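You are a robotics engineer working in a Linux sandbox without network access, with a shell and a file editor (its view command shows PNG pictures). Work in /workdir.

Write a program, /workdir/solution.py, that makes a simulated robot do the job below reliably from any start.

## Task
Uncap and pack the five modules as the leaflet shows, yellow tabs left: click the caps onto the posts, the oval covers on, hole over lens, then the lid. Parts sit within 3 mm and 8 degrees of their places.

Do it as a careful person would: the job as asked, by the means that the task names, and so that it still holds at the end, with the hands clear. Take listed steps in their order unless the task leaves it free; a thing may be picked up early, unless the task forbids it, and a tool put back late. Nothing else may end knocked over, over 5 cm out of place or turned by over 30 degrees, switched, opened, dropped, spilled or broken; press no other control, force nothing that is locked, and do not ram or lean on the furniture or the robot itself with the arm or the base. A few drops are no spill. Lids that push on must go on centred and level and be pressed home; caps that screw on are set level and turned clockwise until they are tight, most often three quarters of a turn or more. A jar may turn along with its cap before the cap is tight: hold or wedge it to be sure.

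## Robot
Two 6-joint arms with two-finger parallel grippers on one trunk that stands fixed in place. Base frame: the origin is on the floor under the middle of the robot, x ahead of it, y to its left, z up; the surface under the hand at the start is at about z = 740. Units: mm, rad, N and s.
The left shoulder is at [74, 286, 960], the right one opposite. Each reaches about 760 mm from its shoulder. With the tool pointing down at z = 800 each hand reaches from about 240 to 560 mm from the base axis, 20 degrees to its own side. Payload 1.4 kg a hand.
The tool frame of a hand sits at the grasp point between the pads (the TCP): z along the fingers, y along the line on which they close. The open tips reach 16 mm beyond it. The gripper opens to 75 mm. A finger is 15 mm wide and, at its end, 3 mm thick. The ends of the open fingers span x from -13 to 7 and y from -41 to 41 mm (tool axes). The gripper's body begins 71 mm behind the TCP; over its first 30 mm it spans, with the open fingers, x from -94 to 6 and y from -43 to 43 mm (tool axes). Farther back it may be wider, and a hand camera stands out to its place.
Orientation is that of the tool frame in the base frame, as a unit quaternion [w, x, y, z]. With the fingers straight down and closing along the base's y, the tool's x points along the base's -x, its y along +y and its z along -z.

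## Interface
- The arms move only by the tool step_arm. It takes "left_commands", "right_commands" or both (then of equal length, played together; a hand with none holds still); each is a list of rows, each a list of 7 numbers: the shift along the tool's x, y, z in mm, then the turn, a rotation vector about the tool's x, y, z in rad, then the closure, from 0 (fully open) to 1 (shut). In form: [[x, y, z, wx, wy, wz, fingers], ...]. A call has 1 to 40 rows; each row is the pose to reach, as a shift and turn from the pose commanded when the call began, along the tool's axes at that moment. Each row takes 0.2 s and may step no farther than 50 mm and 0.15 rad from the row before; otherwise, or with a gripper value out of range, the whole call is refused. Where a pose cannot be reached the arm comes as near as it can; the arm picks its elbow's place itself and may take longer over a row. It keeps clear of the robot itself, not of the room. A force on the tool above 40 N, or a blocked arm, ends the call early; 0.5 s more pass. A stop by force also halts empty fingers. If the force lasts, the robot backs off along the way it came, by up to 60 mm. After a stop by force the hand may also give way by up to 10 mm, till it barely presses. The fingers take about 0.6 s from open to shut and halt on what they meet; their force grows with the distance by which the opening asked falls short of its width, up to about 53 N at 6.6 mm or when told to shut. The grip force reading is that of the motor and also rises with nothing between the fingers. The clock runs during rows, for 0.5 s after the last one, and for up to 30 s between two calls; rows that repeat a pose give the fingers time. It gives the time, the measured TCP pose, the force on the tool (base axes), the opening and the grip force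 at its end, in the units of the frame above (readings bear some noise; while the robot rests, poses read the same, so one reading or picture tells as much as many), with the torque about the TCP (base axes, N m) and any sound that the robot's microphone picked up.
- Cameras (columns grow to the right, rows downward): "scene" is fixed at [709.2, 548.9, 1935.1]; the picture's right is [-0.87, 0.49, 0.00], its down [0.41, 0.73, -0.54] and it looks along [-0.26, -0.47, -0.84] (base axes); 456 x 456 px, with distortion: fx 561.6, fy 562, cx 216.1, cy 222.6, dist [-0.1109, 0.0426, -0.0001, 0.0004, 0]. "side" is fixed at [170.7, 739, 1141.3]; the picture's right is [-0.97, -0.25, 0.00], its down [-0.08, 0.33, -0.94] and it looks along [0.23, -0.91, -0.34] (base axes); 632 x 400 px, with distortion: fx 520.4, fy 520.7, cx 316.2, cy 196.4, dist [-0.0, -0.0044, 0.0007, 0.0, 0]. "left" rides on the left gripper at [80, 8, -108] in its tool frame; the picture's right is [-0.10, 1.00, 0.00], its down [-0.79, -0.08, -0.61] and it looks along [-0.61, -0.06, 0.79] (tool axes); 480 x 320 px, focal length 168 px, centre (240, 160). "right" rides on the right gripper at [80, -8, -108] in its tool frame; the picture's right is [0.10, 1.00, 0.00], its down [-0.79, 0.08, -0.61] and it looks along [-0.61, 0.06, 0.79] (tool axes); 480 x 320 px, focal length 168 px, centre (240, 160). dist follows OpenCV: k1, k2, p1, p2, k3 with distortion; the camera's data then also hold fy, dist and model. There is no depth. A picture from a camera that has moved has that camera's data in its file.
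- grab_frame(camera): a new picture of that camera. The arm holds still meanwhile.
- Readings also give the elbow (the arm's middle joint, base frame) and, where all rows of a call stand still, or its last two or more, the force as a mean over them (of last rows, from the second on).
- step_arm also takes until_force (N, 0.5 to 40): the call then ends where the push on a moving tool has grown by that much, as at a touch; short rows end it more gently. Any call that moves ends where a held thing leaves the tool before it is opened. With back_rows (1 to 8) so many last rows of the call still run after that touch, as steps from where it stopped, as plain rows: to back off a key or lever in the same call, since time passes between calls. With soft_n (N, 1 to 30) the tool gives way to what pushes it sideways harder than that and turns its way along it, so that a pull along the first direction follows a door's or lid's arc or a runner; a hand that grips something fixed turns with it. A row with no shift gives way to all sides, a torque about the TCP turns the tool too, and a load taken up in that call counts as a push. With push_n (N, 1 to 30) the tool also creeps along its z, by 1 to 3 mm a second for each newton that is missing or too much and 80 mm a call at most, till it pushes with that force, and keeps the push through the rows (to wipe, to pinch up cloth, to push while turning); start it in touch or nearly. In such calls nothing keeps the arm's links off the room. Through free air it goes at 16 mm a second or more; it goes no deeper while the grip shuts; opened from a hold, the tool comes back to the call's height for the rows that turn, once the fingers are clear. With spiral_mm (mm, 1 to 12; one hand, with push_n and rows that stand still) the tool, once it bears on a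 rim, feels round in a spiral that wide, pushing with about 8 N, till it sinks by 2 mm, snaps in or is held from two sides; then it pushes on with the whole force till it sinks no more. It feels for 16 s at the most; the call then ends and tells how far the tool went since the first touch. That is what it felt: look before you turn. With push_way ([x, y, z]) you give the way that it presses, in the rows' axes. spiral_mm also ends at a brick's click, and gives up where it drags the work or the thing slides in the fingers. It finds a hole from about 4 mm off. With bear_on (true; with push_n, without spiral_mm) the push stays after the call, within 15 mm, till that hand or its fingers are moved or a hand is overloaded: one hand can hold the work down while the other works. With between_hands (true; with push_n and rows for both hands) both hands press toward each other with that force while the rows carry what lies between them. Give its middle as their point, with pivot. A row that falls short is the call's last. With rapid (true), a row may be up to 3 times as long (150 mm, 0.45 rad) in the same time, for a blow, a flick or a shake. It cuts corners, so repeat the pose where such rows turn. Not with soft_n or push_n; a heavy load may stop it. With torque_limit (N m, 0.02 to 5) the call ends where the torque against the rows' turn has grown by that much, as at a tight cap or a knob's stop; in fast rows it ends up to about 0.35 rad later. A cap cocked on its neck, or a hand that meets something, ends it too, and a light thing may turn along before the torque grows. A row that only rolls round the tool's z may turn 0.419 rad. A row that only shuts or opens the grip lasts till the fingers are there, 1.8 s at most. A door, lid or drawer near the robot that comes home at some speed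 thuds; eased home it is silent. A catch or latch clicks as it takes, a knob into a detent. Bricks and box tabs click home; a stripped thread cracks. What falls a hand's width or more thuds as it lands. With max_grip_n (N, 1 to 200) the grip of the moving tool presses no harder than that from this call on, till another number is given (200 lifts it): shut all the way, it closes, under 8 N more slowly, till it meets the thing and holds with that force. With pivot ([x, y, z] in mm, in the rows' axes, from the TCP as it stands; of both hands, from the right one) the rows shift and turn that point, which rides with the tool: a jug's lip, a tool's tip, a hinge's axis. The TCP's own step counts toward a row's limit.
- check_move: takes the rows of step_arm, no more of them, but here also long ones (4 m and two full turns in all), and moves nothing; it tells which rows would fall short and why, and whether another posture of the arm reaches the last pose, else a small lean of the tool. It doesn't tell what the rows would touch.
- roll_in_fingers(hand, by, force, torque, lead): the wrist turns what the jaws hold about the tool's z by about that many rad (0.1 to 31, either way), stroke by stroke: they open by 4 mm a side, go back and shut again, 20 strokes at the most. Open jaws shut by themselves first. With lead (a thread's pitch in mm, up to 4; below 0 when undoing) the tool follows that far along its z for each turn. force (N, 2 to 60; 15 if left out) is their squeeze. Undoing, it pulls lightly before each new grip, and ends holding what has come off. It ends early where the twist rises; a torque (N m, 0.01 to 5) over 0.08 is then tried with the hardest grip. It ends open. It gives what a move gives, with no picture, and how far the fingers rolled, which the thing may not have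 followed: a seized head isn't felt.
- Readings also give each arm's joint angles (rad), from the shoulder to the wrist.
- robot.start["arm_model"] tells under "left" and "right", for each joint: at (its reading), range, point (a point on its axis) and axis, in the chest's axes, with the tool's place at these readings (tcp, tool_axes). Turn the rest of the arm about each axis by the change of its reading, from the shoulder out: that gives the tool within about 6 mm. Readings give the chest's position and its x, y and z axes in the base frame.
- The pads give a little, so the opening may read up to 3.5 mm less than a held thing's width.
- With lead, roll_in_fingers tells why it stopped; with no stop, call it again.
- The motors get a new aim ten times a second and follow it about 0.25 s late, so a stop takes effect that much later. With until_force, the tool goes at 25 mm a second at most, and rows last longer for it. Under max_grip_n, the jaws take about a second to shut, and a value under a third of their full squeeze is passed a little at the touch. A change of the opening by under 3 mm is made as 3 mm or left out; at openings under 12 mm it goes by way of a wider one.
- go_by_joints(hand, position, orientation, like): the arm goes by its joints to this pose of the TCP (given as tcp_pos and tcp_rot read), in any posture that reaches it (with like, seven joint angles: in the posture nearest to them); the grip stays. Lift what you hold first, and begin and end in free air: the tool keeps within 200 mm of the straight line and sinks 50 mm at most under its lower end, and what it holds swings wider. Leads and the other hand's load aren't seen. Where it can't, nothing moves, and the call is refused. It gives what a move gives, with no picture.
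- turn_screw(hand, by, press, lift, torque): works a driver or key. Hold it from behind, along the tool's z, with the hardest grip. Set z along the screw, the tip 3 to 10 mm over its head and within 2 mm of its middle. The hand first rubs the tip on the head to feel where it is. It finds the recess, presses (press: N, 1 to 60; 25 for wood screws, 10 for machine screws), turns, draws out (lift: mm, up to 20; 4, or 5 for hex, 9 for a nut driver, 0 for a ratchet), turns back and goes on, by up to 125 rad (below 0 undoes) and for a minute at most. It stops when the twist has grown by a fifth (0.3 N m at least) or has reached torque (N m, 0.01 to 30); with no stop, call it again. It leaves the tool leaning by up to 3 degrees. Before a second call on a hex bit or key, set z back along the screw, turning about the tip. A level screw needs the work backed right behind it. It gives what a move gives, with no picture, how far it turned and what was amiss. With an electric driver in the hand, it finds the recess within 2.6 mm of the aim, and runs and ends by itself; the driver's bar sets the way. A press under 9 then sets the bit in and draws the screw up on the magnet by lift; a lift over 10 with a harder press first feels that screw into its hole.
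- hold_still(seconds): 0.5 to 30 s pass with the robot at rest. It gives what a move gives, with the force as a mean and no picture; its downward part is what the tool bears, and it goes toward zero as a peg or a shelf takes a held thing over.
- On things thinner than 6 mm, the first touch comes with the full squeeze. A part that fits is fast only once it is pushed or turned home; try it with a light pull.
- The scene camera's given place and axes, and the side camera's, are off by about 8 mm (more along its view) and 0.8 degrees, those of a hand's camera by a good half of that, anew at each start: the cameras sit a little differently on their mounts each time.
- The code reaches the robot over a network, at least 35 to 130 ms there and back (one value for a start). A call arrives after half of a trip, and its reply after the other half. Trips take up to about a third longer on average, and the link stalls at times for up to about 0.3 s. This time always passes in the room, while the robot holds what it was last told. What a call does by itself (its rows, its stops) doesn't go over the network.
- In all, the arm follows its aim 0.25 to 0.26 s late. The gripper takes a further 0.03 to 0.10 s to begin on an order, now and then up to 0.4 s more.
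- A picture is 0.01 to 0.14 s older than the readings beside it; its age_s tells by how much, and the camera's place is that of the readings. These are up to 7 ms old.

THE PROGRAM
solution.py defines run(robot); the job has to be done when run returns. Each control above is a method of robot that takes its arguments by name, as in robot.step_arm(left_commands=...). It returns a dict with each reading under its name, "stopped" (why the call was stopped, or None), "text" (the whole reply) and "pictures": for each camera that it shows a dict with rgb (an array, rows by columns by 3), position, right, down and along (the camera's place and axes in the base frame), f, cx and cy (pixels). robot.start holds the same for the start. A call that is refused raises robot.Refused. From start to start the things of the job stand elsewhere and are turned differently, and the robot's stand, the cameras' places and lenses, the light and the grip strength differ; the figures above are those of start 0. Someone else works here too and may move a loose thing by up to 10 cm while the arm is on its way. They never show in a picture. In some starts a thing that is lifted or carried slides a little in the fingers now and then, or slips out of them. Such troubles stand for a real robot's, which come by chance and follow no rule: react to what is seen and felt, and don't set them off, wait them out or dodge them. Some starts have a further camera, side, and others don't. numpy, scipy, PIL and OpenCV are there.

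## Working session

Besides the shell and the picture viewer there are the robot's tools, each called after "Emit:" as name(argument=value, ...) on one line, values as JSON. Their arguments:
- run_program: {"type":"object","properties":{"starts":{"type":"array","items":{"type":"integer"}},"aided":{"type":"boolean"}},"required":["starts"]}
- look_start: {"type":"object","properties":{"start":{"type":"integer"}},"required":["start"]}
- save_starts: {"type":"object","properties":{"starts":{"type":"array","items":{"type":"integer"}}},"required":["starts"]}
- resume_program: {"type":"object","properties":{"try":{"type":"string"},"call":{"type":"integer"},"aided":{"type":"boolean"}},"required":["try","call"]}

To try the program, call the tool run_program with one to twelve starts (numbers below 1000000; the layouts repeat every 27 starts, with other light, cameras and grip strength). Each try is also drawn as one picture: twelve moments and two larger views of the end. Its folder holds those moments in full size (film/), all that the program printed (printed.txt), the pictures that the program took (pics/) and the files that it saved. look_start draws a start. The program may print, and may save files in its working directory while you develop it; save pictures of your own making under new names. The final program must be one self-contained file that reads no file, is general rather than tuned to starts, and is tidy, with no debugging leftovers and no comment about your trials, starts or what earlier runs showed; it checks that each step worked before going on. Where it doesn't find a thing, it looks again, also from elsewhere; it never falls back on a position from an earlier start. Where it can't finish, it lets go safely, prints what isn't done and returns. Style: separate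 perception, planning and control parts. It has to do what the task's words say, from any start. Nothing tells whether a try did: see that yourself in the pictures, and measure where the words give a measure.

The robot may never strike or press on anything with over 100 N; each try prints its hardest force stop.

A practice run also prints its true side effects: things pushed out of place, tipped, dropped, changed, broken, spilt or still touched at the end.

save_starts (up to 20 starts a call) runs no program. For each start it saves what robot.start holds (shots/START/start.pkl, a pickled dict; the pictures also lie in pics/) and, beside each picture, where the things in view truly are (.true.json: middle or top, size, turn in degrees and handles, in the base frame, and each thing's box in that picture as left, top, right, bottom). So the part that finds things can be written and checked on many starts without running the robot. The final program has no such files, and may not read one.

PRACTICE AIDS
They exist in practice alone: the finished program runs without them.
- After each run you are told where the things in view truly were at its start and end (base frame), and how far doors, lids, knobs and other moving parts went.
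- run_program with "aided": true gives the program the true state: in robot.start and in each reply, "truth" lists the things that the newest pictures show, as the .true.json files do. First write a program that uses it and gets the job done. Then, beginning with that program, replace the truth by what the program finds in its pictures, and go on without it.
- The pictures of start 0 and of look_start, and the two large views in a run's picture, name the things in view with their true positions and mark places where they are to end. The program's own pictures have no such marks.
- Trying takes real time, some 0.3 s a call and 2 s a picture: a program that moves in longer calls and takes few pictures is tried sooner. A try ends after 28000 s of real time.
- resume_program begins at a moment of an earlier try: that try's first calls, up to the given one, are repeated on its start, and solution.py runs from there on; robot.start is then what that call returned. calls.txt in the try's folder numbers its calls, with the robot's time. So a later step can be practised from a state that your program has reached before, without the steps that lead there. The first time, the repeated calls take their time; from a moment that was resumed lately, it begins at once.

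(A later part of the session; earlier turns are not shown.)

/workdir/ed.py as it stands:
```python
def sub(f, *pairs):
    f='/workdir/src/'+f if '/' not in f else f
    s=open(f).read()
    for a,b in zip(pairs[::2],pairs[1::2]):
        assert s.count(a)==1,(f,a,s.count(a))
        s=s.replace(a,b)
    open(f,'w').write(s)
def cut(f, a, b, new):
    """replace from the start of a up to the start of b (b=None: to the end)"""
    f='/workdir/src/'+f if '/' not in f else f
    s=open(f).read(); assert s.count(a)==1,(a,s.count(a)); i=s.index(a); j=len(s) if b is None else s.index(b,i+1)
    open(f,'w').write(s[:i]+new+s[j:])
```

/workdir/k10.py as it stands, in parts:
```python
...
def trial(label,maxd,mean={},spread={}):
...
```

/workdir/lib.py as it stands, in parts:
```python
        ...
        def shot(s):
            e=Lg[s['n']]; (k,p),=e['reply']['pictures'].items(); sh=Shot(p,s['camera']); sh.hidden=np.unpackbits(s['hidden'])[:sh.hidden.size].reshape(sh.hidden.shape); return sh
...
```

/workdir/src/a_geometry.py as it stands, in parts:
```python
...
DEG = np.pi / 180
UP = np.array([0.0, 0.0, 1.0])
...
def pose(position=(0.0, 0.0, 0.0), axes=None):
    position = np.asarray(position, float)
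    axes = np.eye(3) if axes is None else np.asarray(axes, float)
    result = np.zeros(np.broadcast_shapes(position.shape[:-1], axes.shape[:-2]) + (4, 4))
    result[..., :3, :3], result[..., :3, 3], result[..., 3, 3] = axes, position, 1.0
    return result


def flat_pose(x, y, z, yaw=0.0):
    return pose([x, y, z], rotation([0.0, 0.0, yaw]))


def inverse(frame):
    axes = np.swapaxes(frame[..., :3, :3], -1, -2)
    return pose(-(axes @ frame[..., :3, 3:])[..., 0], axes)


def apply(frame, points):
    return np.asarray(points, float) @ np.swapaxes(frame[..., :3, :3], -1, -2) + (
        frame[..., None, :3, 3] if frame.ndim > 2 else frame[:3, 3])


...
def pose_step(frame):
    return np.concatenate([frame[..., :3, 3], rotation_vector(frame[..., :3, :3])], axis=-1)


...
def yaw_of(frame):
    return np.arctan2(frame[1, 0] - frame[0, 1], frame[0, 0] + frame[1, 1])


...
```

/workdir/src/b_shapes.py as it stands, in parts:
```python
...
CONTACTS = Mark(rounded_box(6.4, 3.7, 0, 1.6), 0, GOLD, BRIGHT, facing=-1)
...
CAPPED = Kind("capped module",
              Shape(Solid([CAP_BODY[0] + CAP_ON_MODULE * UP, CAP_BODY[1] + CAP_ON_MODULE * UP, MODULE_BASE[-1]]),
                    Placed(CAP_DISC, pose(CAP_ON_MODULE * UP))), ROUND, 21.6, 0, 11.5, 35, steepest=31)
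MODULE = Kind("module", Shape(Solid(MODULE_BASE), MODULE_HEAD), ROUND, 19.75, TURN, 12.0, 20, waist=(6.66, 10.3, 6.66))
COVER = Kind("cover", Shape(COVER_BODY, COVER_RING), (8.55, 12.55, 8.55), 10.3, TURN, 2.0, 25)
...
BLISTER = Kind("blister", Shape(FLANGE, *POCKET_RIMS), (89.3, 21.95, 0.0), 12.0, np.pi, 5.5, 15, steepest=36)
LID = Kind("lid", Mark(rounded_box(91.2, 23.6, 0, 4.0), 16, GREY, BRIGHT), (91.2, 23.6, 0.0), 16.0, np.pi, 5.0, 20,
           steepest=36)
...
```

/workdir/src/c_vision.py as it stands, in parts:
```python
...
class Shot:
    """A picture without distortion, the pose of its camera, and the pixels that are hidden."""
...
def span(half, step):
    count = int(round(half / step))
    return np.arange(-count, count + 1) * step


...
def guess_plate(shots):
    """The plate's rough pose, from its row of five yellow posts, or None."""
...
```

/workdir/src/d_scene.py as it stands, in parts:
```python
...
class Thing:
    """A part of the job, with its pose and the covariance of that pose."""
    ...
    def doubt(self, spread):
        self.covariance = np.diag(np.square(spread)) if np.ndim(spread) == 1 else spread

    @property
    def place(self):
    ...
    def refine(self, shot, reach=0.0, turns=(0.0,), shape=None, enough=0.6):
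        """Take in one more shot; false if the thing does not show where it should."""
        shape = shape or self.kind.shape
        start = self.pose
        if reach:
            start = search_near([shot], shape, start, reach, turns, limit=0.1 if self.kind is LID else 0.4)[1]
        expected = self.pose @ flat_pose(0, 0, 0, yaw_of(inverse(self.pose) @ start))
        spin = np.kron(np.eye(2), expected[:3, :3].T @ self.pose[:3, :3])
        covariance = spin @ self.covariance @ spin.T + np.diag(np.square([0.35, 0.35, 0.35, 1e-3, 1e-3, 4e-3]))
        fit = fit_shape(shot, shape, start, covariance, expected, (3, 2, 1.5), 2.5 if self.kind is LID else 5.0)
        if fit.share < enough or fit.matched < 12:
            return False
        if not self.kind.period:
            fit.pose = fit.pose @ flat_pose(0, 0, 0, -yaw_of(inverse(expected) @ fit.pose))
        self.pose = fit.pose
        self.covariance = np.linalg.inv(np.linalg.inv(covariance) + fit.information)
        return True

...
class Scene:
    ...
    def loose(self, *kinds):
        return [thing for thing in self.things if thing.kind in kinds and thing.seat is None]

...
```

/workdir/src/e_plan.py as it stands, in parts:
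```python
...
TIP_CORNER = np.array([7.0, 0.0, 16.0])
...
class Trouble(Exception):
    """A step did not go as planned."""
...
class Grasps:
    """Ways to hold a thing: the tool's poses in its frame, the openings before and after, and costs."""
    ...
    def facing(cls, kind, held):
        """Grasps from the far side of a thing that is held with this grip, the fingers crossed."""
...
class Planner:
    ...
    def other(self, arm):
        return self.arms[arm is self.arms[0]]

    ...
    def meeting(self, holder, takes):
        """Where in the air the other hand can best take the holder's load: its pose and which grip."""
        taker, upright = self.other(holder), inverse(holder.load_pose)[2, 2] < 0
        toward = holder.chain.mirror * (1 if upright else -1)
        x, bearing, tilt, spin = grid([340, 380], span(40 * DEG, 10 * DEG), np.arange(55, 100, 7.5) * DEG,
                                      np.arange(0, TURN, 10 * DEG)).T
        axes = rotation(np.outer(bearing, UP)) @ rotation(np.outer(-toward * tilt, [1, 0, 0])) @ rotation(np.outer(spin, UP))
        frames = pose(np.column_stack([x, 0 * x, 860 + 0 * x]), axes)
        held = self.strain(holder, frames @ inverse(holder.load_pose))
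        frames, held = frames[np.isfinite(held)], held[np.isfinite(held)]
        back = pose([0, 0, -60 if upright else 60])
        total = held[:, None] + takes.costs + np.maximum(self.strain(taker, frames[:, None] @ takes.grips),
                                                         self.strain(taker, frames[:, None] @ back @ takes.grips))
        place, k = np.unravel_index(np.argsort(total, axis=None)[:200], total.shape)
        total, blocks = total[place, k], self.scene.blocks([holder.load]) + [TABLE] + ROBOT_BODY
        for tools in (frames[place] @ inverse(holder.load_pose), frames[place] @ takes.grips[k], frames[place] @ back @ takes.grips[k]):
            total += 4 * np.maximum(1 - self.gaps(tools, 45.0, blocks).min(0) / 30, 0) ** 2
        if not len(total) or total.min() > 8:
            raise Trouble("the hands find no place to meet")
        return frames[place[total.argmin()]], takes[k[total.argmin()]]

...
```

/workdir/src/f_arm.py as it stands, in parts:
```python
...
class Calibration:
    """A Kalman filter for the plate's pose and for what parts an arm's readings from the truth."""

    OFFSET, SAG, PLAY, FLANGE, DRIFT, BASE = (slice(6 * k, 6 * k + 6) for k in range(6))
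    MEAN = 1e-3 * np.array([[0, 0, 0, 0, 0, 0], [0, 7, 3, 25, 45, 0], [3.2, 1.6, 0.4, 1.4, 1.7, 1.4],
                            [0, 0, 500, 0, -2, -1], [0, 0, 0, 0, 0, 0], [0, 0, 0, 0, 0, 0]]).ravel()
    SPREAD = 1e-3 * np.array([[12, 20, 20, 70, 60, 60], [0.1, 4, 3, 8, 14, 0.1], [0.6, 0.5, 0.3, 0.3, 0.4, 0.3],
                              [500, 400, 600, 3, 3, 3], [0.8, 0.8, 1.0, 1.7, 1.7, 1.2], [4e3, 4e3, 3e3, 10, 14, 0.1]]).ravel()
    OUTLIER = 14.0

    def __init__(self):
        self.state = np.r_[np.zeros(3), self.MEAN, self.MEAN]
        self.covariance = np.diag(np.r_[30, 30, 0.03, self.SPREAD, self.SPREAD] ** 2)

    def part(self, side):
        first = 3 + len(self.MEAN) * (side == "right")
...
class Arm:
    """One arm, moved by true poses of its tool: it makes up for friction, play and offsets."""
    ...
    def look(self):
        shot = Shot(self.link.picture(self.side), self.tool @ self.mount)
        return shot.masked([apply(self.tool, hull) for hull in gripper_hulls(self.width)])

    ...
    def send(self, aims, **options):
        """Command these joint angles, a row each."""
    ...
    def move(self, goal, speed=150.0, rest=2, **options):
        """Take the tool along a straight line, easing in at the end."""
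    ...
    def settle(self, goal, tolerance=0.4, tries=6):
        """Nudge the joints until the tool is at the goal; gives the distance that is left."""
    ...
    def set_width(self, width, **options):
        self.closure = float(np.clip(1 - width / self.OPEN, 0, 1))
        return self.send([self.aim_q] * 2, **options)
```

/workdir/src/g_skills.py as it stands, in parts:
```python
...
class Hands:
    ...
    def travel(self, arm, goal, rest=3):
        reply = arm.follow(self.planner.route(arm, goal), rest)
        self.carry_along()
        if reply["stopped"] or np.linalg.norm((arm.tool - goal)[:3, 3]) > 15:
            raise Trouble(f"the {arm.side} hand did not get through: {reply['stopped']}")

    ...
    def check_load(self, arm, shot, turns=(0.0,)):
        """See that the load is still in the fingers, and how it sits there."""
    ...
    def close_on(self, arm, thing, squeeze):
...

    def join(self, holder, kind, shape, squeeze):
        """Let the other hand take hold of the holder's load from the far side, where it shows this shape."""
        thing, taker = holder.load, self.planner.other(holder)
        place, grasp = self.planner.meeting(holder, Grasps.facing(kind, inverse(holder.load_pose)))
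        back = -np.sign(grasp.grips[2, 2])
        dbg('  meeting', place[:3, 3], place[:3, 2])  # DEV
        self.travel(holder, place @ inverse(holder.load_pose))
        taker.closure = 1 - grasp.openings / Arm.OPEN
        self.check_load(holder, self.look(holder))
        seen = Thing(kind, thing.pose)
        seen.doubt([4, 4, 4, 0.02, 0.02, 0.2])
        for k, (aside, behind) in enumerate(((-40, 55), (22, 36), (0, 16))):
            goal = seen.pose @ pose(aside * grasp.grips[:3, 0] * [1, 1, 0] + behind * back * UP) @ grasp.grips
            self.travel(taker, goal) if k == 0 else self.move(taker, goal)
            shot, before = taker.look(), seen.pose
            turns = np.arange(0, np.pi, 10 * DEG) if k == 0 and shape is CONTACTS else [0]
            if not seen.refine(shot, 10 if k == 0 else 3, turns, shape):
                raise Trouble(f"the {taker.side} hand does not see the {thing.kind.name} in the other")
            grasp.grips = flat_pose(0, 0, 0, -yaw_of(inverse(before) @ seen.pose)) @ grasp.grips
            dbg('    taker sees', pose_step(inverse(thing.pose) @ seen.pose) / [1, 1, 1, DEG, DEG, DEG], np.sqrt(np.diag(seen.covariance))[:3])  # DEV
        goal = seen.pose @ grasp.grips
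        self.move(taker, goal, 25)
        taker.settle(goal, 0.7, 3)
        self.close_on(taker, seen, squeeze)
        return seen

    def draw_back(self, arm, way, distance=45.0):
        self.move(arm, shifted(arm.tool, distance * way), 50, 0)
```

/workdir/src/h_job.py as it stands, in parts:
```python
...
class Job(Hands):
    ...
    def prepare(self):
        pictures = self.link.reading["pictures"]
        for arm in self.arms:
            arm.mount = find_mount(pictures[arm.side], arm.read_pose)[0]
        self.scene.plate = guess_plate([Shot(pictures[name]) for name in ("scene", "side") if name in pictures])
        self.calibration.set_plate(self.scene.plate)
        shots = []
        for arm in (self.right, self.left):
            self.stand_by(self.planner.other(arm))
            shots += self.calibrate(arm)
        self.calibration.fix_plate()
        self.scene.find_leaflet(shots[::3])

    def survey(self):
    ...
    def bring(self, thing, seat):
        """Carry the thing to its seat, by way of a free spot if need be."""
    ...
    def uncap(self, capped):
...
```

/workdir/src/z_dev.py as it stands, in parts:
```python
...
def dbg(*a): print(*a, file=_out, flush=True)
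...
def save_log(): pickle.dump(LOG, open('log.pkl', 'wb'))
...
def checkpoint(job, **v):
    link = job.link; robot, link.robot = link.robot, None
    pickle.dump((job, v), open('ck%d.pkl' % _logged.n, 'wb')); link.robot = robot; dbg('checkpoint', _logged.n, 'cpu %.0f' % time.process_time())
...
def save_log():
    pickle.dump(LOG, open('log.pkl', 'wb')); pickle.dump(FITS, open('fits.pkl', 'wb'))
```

View /workdir/v/a.png

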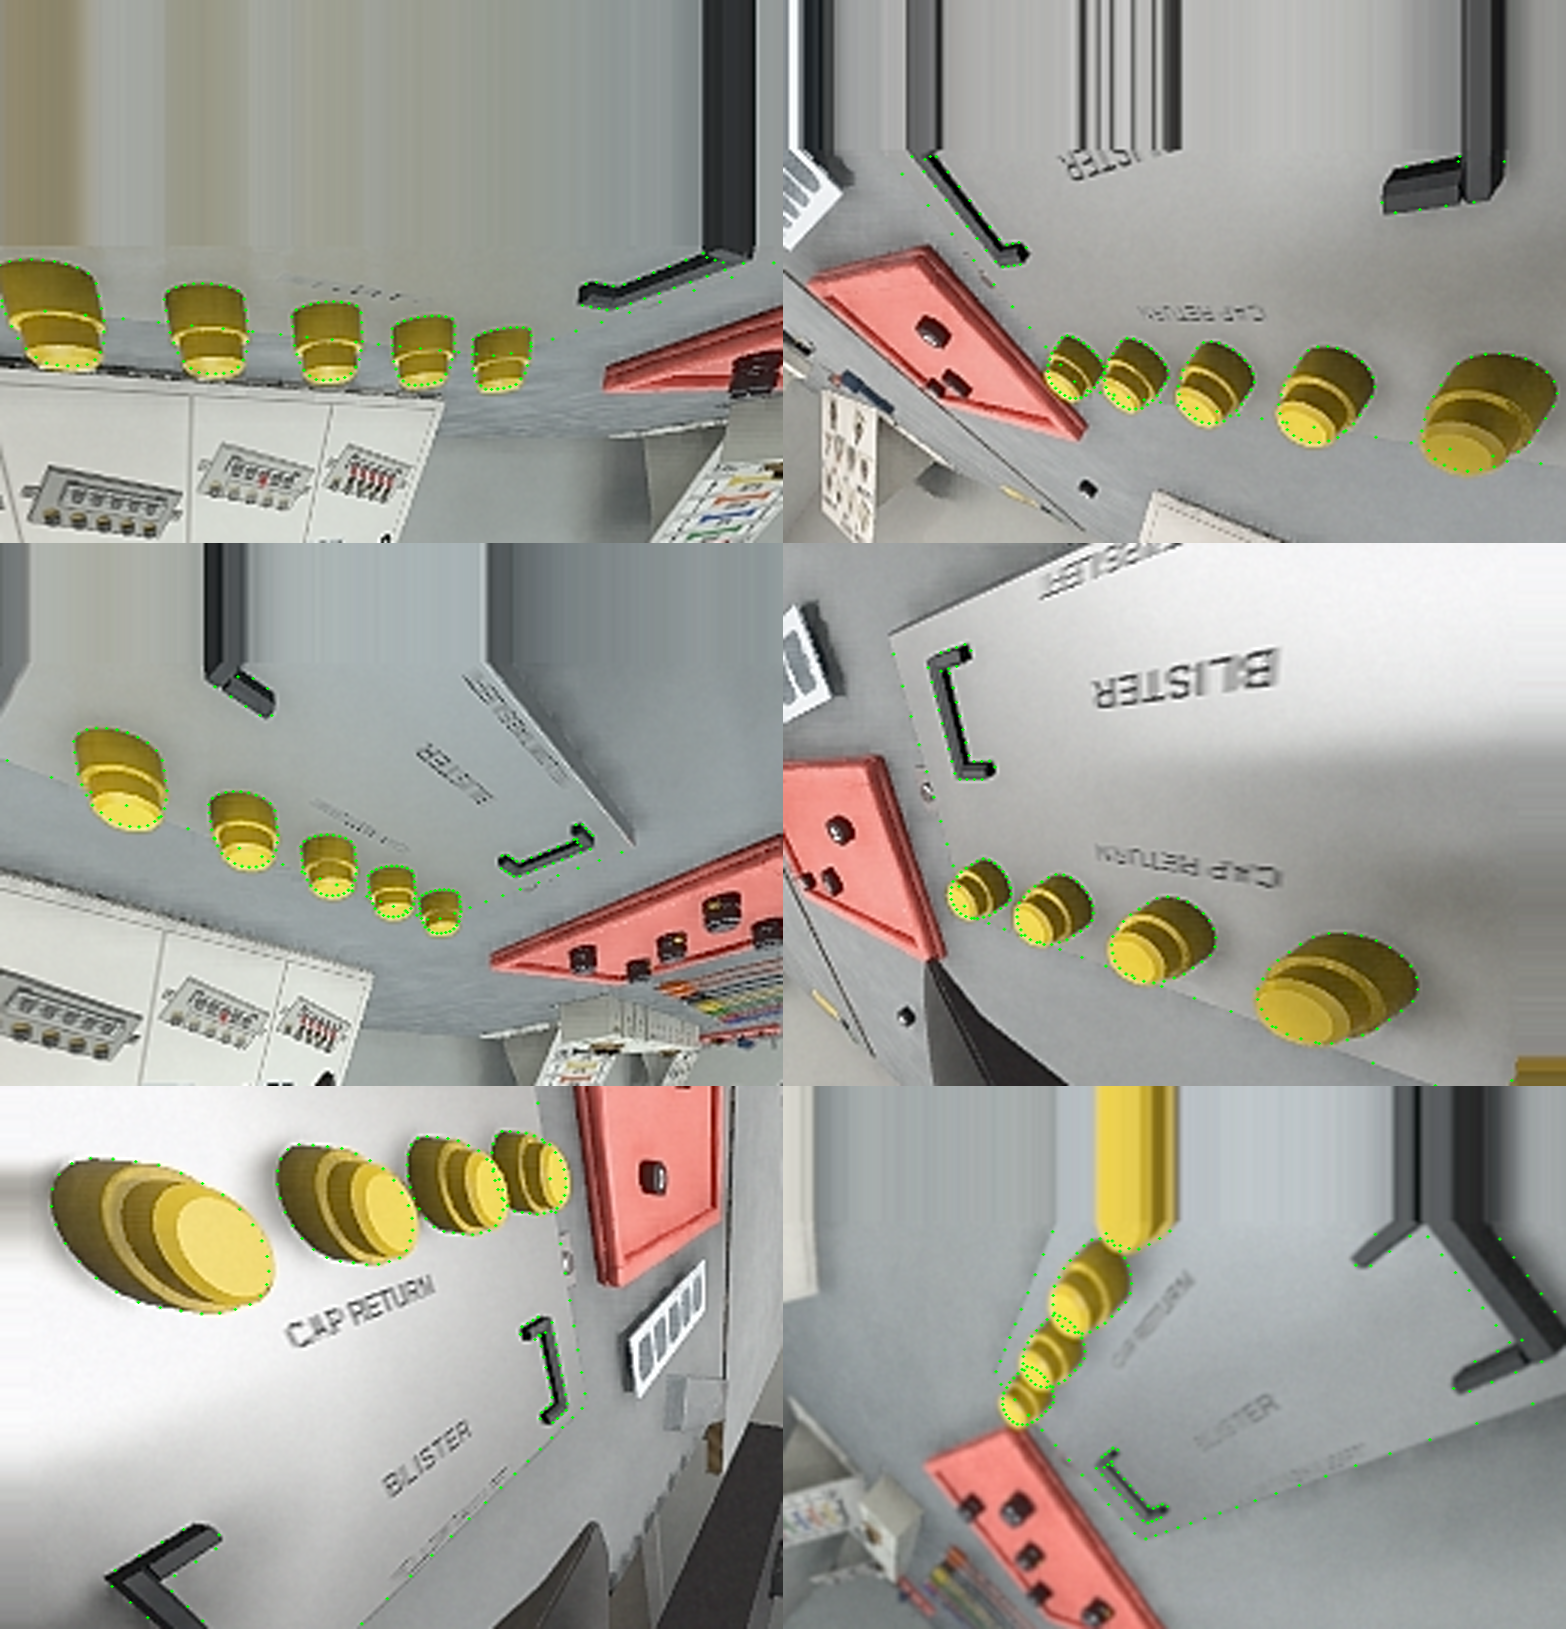

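```bash
cd /workdir && sed -i '/^trial(/d;/^print(trial/d' k10.py && cat >> k10.py <<'EOF'
if __name__=='__main__':
  for maxd in (300,380,480):
    for ty in (0,-.008,-.017,-.025):
        trial('%d ty %.3f fixed'%(maxd,ty),maxd,{34:ty},{33:1e-3,34:1e-3})
    trial('%d ty -15 sd5'%maxd,maxd,{34:-.015},{33:3e-3,34:5e-3})
    trial('%d ty -15 sd5 base wide'%maxd,maxd,{34:-.015},{33:3e-3,34:5e-3,30:8,31:8,32:8})
EOF
python k10.py
```

```text
300 ty 0.000 fixed [2.04 1.74 3.38 3.01 2.41] mean 2.51 d 3.1 max 10.0
300 ty -0.008 fixed [1.65 1.65 2.15 2.11 1.62] mean 1.84 d 2.8 max 8.7
300 ty -0.017 fixed [1.35 2.35 1.48 1.6  1.34] mean 1.63 d 2.6 max 7.3
300 ty -0.025 fixed [1.27 3.3  1.97 1.87 1.84] mean 2.05 d 2.7 max 6.4
300 ty -15 sd5 [1.36 2.35 2.43 1.63 1.63] mean 1.88 d 2.5 max 6.0
300 ty -15 sd5 base wide [1.36 2.36 2.46 1.64 1.63] mean 1.89 d 2.5 max 6.0
380 ty 0.000 fixed [1.78 1.99 1.26 2.58 1.13] mean 1.75 d 3.5 max 10.4
380 ty -0.008 fixed [1.42 2.52 1.44 1.91 1.08] mean 1.67 d 3.2 max 9.3
380 ty -0.017 fixed [1.18 3.18 1.97 1.59 1.63] mean 1.91 d 3.0 max 8.4
380 ty -0.025 fixed [1.21 3.79 2.56 1.87 2.34] mean 2.35 d 3.1 max 8.0
380 ty -15 sd5 [1.17 3.2  2.7  1.67 2.11] mean 2.17 d 2.9 max 8.5
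380 ty -15 sd5 base wide [1.18 3.21 2.72 1.68 2.11] mean 2.18 d 2.8 max 8.5
480 ty 0.000 fixed [0.97 1.99 1.23 2.71 1.01] mean 1.58 d 3.7 max 12.3
480 ty -0.008 fixed [0.91 2.52 1.4  2.76 1.1 ] mean 1.74 d 3.4 max 12.4
480 ty -0.017 fixed [0.92 3.18 1.9  3.   1.55] mean 2.11 d 3.2 max 12.9
480 ty -0.025 fixed [1.   3.79 2.45 3.38 2.09] mean 2.54 d 3.2 max 13.8
480 ty -15 sd5 [0.94 3.2  2.57 2.93 1.92] mean 2.31 d 3.0 max 13.1
480 ty -15 sd5 base wide [0.94 3.21 2.58 2.94 1.93] mean 2.32 d 3.0 max 13.2
```

```bash
cd /workdir && python - <<'EOF'
from ed import *
sub('f_arm.py','[0, 0, 0, 0, 0, 0], [0, 0, 0, 0, 0, 0]]).ravel()','[0, 0, 0, 0, 0, 0], [0, 0, 0, 0, -14, 0]]).ravel()','[4e3, 4e3, 3e3, 10, 14, 0.1]','[4e3, 4e3, 3e3, 2, 3, 0.1]')
sub('d_scene.py','''        covariance = spin @ self.covariance @ spin.T + np.diag(np.square([0.35, 0.35, 0.35, 1e-3, 1e-3, 4e-3]))
''','''        drift = 0.3 + 0.008 * np.linalg.norm(shot.eye - self.seen_from) if self.seen_from is not None else 0.0
        covariance = spin @ self.covariance @ spin.T + np.diag(np.square([drift, drift, drift, 1e-3, 1e-3, 4e-3]))
''','''        self.covariance = np.diag(np.square(spread)) if np.ndim(spread) == 1 else spread
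''','''        self.covariance = np.diag(np.square(spread)) if np.ndim(spread) == 1 else spread
        self.seen_from = None
''','''        self.pose = fit.pose
''','''        self.pose, self.seen_from = fit.pose, shot.eye
''')
cut('g_skills.py','    def join(','    def draw_back(','''    def join(self, holder, kind, shape, squeeze):
        """Let the other hand take hold of the holder's load from the far side, where it shows this shape."""
        thing, taker = holder.load, self.planner.other(holder)
        place, grasp = self.planner.meeting(holder, Grasps.facing(kind, inverse(holder.load_pose)))
        side = -np.sign(grasp.grips[2, 2])
        dbg('  meeting', place[:3, 3], place[:3, 2])  # DEV
        self.travel(holder, place @ inverse(holder.load_pose))
        self.check_load(holder, self.look(holder))
        seen = Thing(kind, thing.pose)
        seen.doubt([4, 4, 3, 0.01, 0.01, 0.2])

        def waiting(behind):
            return seen.pose @ pose(behind * side * UP) @ grasp.grips

        def see(reach, turns=(0.0,)):
            before = seen.pose
            if not seen.refine(self.look(taker), reach, turns, shape):
                raise Trouble(f"the {taker.side} hand does not see the {thing.kind.name} in the other")
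            grasp.grips = flat_pose(0, 0, 0, -yaw_of(inverse(before) @ seen.pose)) @ grasp.grips
            dbg('    taker sees', pose_step(inverse(thing.pose) @ seen.pose) / [1, 1, 1, DEG, DEG, DEG], np.sqrt(np.diag(seen.covariance))[:3])  # DEV

        taker.closure = 1 - grasp.openings / Arm.OPEN
        self.travel(taker, waiting(45))
        see(12, np.arange(0, np.pi, 10 * DEG) if shape is CONTACTS else span(20 * DEG, 10 * DEG))
        face = 0.0 if side < 0 else kind.height
        overlap = (side * (face - apply(grasp.grips, [TIP_CORNER, TIP_CORNER * [-1, 1, 1]])[:, 2])).max()
        self.move(taker, waiting(overlap + 10))
        see(3)
        in_holder = inverse(holder.tool) @ seen.pose
        taker.closure = 1 - 12 / Arm.OPEN
        taker.send([taker.aim_q] * 2)
        self.move(taker, waiting(overlap - 7), 20)
        gap = side * (inverse(holder.tool @ in_holder) @ taker.tool - grasp.grips)[2, 3] - overlap
        dbg('    touch: gap %.1f' % gap, 'holder moved', (holder.tool @ in_holder - seen.pose)[:3, 3], taker.force, holder.force)  # DEV
        in_holder = in_holder @ pose(side * gap * UP)
        seen.pose = holder.tool @ in_holder
        self.move(taker, waiting(overlap + 8), 40, 0)
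        taker.set_width(grasp.openings)
        seen.pose = holder.tool @ in_holder
        seen.doubt([2, 2, 0.3, 0.005, 0.005, 0.03])
        see(3)
        self.move(taker, waiting(0), 25)
        taker.settle(waiting(0), 1.0, 3)
        self.close_on(taker, seen, squeeze)
        return seen

''')
sub('e_plan.py','np.column_stack([x, 0 * x, 860 + 0 * x])','np.column_stack([x, 0 * x, 870 + 0 * x])')
sub('h_job.py','''        self.scene.plate = guess_plate([Shot(pictures[name]) for name in ("scene", "side") if name in pictures])
''','''        self.scene.plate = guess_plate([Shot(picture) for picture in pictures.values()])
''')
EOF
cat > e13.py <<'EOF'
import traceback
def run(robot):
    job = Job(robot); sc = job.scene
    try:
        job.prepare(); job.survey(); checkpoint(job)
        while sc.loose(BLISTER): job.bring(sc.loose(BLISTER)[0], 0)
        checkpoint(job)
        job.uncap(sc.loose(CAPPED)[0]); checkpoint(job)
        while sc.loose(MODULE): job.bring(sc.loose(MODULE)[0], 2)
        checkpoint(job)
        c = sc.loose(COVER)[2]
        while c.seat is None: job.bring(c, 2)
        checkpoint(job)
        while sc.loose(LID): job.bring(sc.loose(LID)[0], 0)
        checkpoint(job)
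    except Exception:
        dbg(traceback.format_exc())
    finally:
        save_log()
EOF
./mk.sh e13.py
```

```text
(no output)
```

Emit:
run_program(starts=[24], aided=true)

```text
start 24: the program ran to its end; ended at 237 s after 109 calls; force stops 0; side effects: strip cap is still touched; picture: runs/024_start24/film.png
truly, at the start (base frame, mm): blister strip middle [310.0, -299.0, 746.0], turned -86.0 degrees; sample module middle [412.0, 304.0, 758.0], turned -71.0 degrees; sample module middle [379.0, 205.0, 758.0], turned -166.0 degrees; sample module middle [338.0, 271.0, 758.0], turned 4.0 degrees; sample module middle [295.0, 338.0, 758.0], turned -126.0 degrees; sample module middle [261.0, 236.0, 758.0], turned 54.0 degrees; round transport cap middle [412.0, 304.0, 765.0], turned -71.0 degrees; oval face cover middle [406.0, -262.0, 753.0], turned 169.0 degrees; round transport cap middle [379.0, 205.0, 765.0], turned -166.0 degrees; oval face cover middle [461.0, -327.0, 753.0], turned 99.0 degrees; round transport cap middle [338.0, 271.0, 765.0], turned 4.0 degrees; oval face cover middle [616.0, -304.0, 745.0], turned 54.0 degrees; round transport cap middle [295.0, 338.0, 765.0], turned -126.0 degrees; oval face cover middle [477.0, -455.0, 745.0], turned 40.0 degrees; round transport cap middle [261.0, 236.0, 765.0], turned 54.0 degrees; oval face cover middle [475.0, -400.0, 753.0], turned 17.0 degrees
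truly, at the end (base frame, mm): blister strip middle [345.0, -21.0, 756.0], turned -90.0 degrees; sample module middle [412.0, 304.0, 758.0], turned -71.0 degrees; sample module middle [379.0, 205.0, 758.0], turned -166.0 degrees; sample module middle [338.0, 271.0, 758.0], turned 4.0 degrees; sample module middle [295.0, 338.0, 758.0], turned -126.0 degrees; sample module middle [380.0, 7.0, 868.0], turned 16.0 degrees; round transport cap middle [412.0, 304.0, 765.0], turned -71.0 degrees; oval face cover middle [406.0, -262.0, 753.0], turned 169.0 degrees; round transport cap middle [379.0, 205.0, 765.0], turned -166.0 degrees; oval face cover middle [461.0, -327.0, 753.0], turned 99.0 degrees; round transport cap middle [338.0, 271.0, 765.0], turned 4.0 degrees; oval face cover middle [616.0, -304.0, 745.0], turned 54.0 degrees; round transport cap middle [295.0, 338.0, 765.0], turned -126.0 degrees; oval face cover middle [477.0, -455.0, 745.0], turned 40.0 degrees; round transport cap middle [379.0, 14.0, 870.0], turned 16.0 degrees; oval face cover middle [475.0, -400.0, 753.0], turned 17.0 degrees
```

```bash
cd /workdir && cat runs/024_start24/dev.txt | cut -c1-220 | tail -n +17
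```

```text
    58 survey blister [ 310. -300.  740.] yaw 95 err [ 0. -1.  0.] yaw 0.5 
    58 survey lid [ 206. -382.  740.] yaw 68  
    58 survey cover [ 617.7 -306.8  740.8] yaw 54 err [ 1.7 -2.8  0.9] yaw 0.5 
    58 survey cover [ 477.6 -458.7  740.4] yaw 39 err [ 0.6 -3.7  0.5] yaw -1.0 
    58 survey cover [ 406.1 -261.5  748.7] yaw 170 err [0.1 0.5 0.8] yaw 1.2 
    58 survey cover [ 461.5 -326.7  748.6] yaw 98 err [0.5 0.3 0.8] yaw -1.0 
    58 survey cover [ 475.7 -400.2  748.4] yaw 13 err [ 0.7 -0.2  0.5] yaw -3.8 
    58 survey capped module [262.4 236.1 748.3] yaw -0 err [1.4 0.1 0.3] yaw 0.0 
    58 survey capped module [339.5 270.3 748.3] yaw -4 err [ 1.5 -0.7  0.3] yaw 0.0 
    58 survey capped module [380.4 203.6 748.2] yaw -1 err [ 1.4 -1.4  0.2] yaw 0.0 
    58 survey capped module [411.5 303.5 748.3] yaw -2 err [-0.5 -0.5  0.3] yaw 0.0 
    58 survey capped module [296.9 337.2 748. ] yaw 1 err [ 1.9 -0.8  0. ] yaw -0.0 
checkpoint 58 cpu 55
  plan right cost 0.0 final True lean 0 open 55.9 [344.5 -19.3 750. ]
    61 sight blister [ 309.8 -299.9  740.1] yaw 94 err [-0.2 -0.9  0.1] yaw -0.3 
    63 sight blister [ 310.9 -300.   739.7] yaw 94 err [ 0.9 -0.9 -0.3] yaw -0.4 
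    65 sight blister [ 310.8 -300.   739.8] yaw 94 err [ 0.8 -1.  -0.2] yaw -0.4 
    settled 1.1
    closed 43.6 expected 45.1
    in hand [ 0.27  0.09 -0.69] [0.28 0.09 0.46]
    72 held blister [ 312.6 -300.   762.1] yaw 94 err [ 0.6 -1.   1.1] yaw 0.1 
    plate 126 0.95 d 5.3 [-1.68  1.51 -0.08]
    in hand [ 0.05  0.05 -0.07] [ 0.22 -0.05  0.03]
    74 held blister [338.4 -14.6 776.5] yaw 91 err [-0.5  0.3 -1.5] yaw -0.3 
    plate 122 0.98 d 4.7 [ 0.88 -1.08  0.17]
    in hand [ 0.1  -0.03 -0.17] [ 0.17  0.1  -0.  ]
    76 held blister [345.5 -22.9 764.2] yaw 89 err [-0.5  0.1 -0.8] yaw -0.6 
    lined up 0.7
    83 lined blister [344.3 -19.5 757.4] yaw 90 err [-2.7  1.5 -0.6] yaw 0.2 
    lowered [-0.49  0.03 -0.04] [ 0.1 -0.6  2.1] None
    push 2 None [-1.5 -0.7  4.5] [343.65 -19.41 769.31] 43.6
    push 3 None [-0.5  1.6  7.2] [343.69 -19.44 769.23] 43.6
    push 4 None [-0.3  2.4  7.5] [343.35 -19.41 768.78] 43.6
    push 5 None [0.8 0.5 9.8] [343.5  -19.18 768.69] 43.6
    seated [-0.73  0.5  -1.95 -0.01  0.05 -0.18]
    plate 254 0.77 d 7.1 [0.81 0.36 0.15]
    92 sight blister [344.5 -20.  750.2] yaw 89 err [-0.5  1.   0.2] yaw -0.6 
checkpoint 92 cpu 57
  plan left cost 0.0 final False lean 0 open 36.8 None
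    95 sight capped module [261.2 236.3 748.7] yaw -0 err [0.2 0.3 0.7] yaw 0.0 
    97 sight capped module [260.6 236.6 749.7] yaw -0 err [-0.5  0.6  1.7] yaw 0.0 
    99 sight capped module [260.5 237.  750. ] yaw -0 err [-0.6  1.   2. ] yaw 0.0 
    settled 0.4
    closed 24.0 expected 24.8
    in hand [-0.09  0.12 -0.19] [-0.22 -1.    0.  ]
    103 held capped module [261.8 236.8 774.1] yaw -0 err [-1.4  1.8  2.1] yaw -0.0 
  meeting [380.   0. 870.] [-0.17  0.96  0.22]
    plate 257 0.82 d 7.0 [2.81 0.06 0.04]
    in hand [-0.06  0.02 -0.07] [ 0.02 -0.38 -0.  ]
    106 held capped module [381.2   1.5 865.9] yaw -18 err [-0.6  3.   0.2] yaw 0.0 
    plate 190 0.70 d 6.9 [ 0.12 -0.49  1.48]
Traceback (most recent call last):
  File "solution.py", line 2010, in run
    job.uncap(sc.loose(CAPPED)[0]); checkpoint(job)
    ~~~~~~~~~^^^^^^^^^^^^^^^^^^^^^
  File "solution.py", line 1916, in uncap
    module = self.join(holder, MODULE, CONTACTS, 40)
  File "solution.py", line 1790, in join
    see(12, np.arange(0, np.pi, 10 * DEG) if shape is CONTACTS else span(20 * DEG, 10 * DEG))
    ~~~^^^^^^^^^^^^^^^^^^^^^^^^^^^^^^^^^^^^^^^^^^^^^^^^^^^^^^^^^^^^^^^^^^^^^^^^^^^^^^^^^^^^^^
  File "solution.py", line 1784, in see
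    raise Trouble(f"the {taker.side} hand does not see the {thing.kind.name} in the other")
sol.Trouble: the right hand does not see the capped module in the other
```

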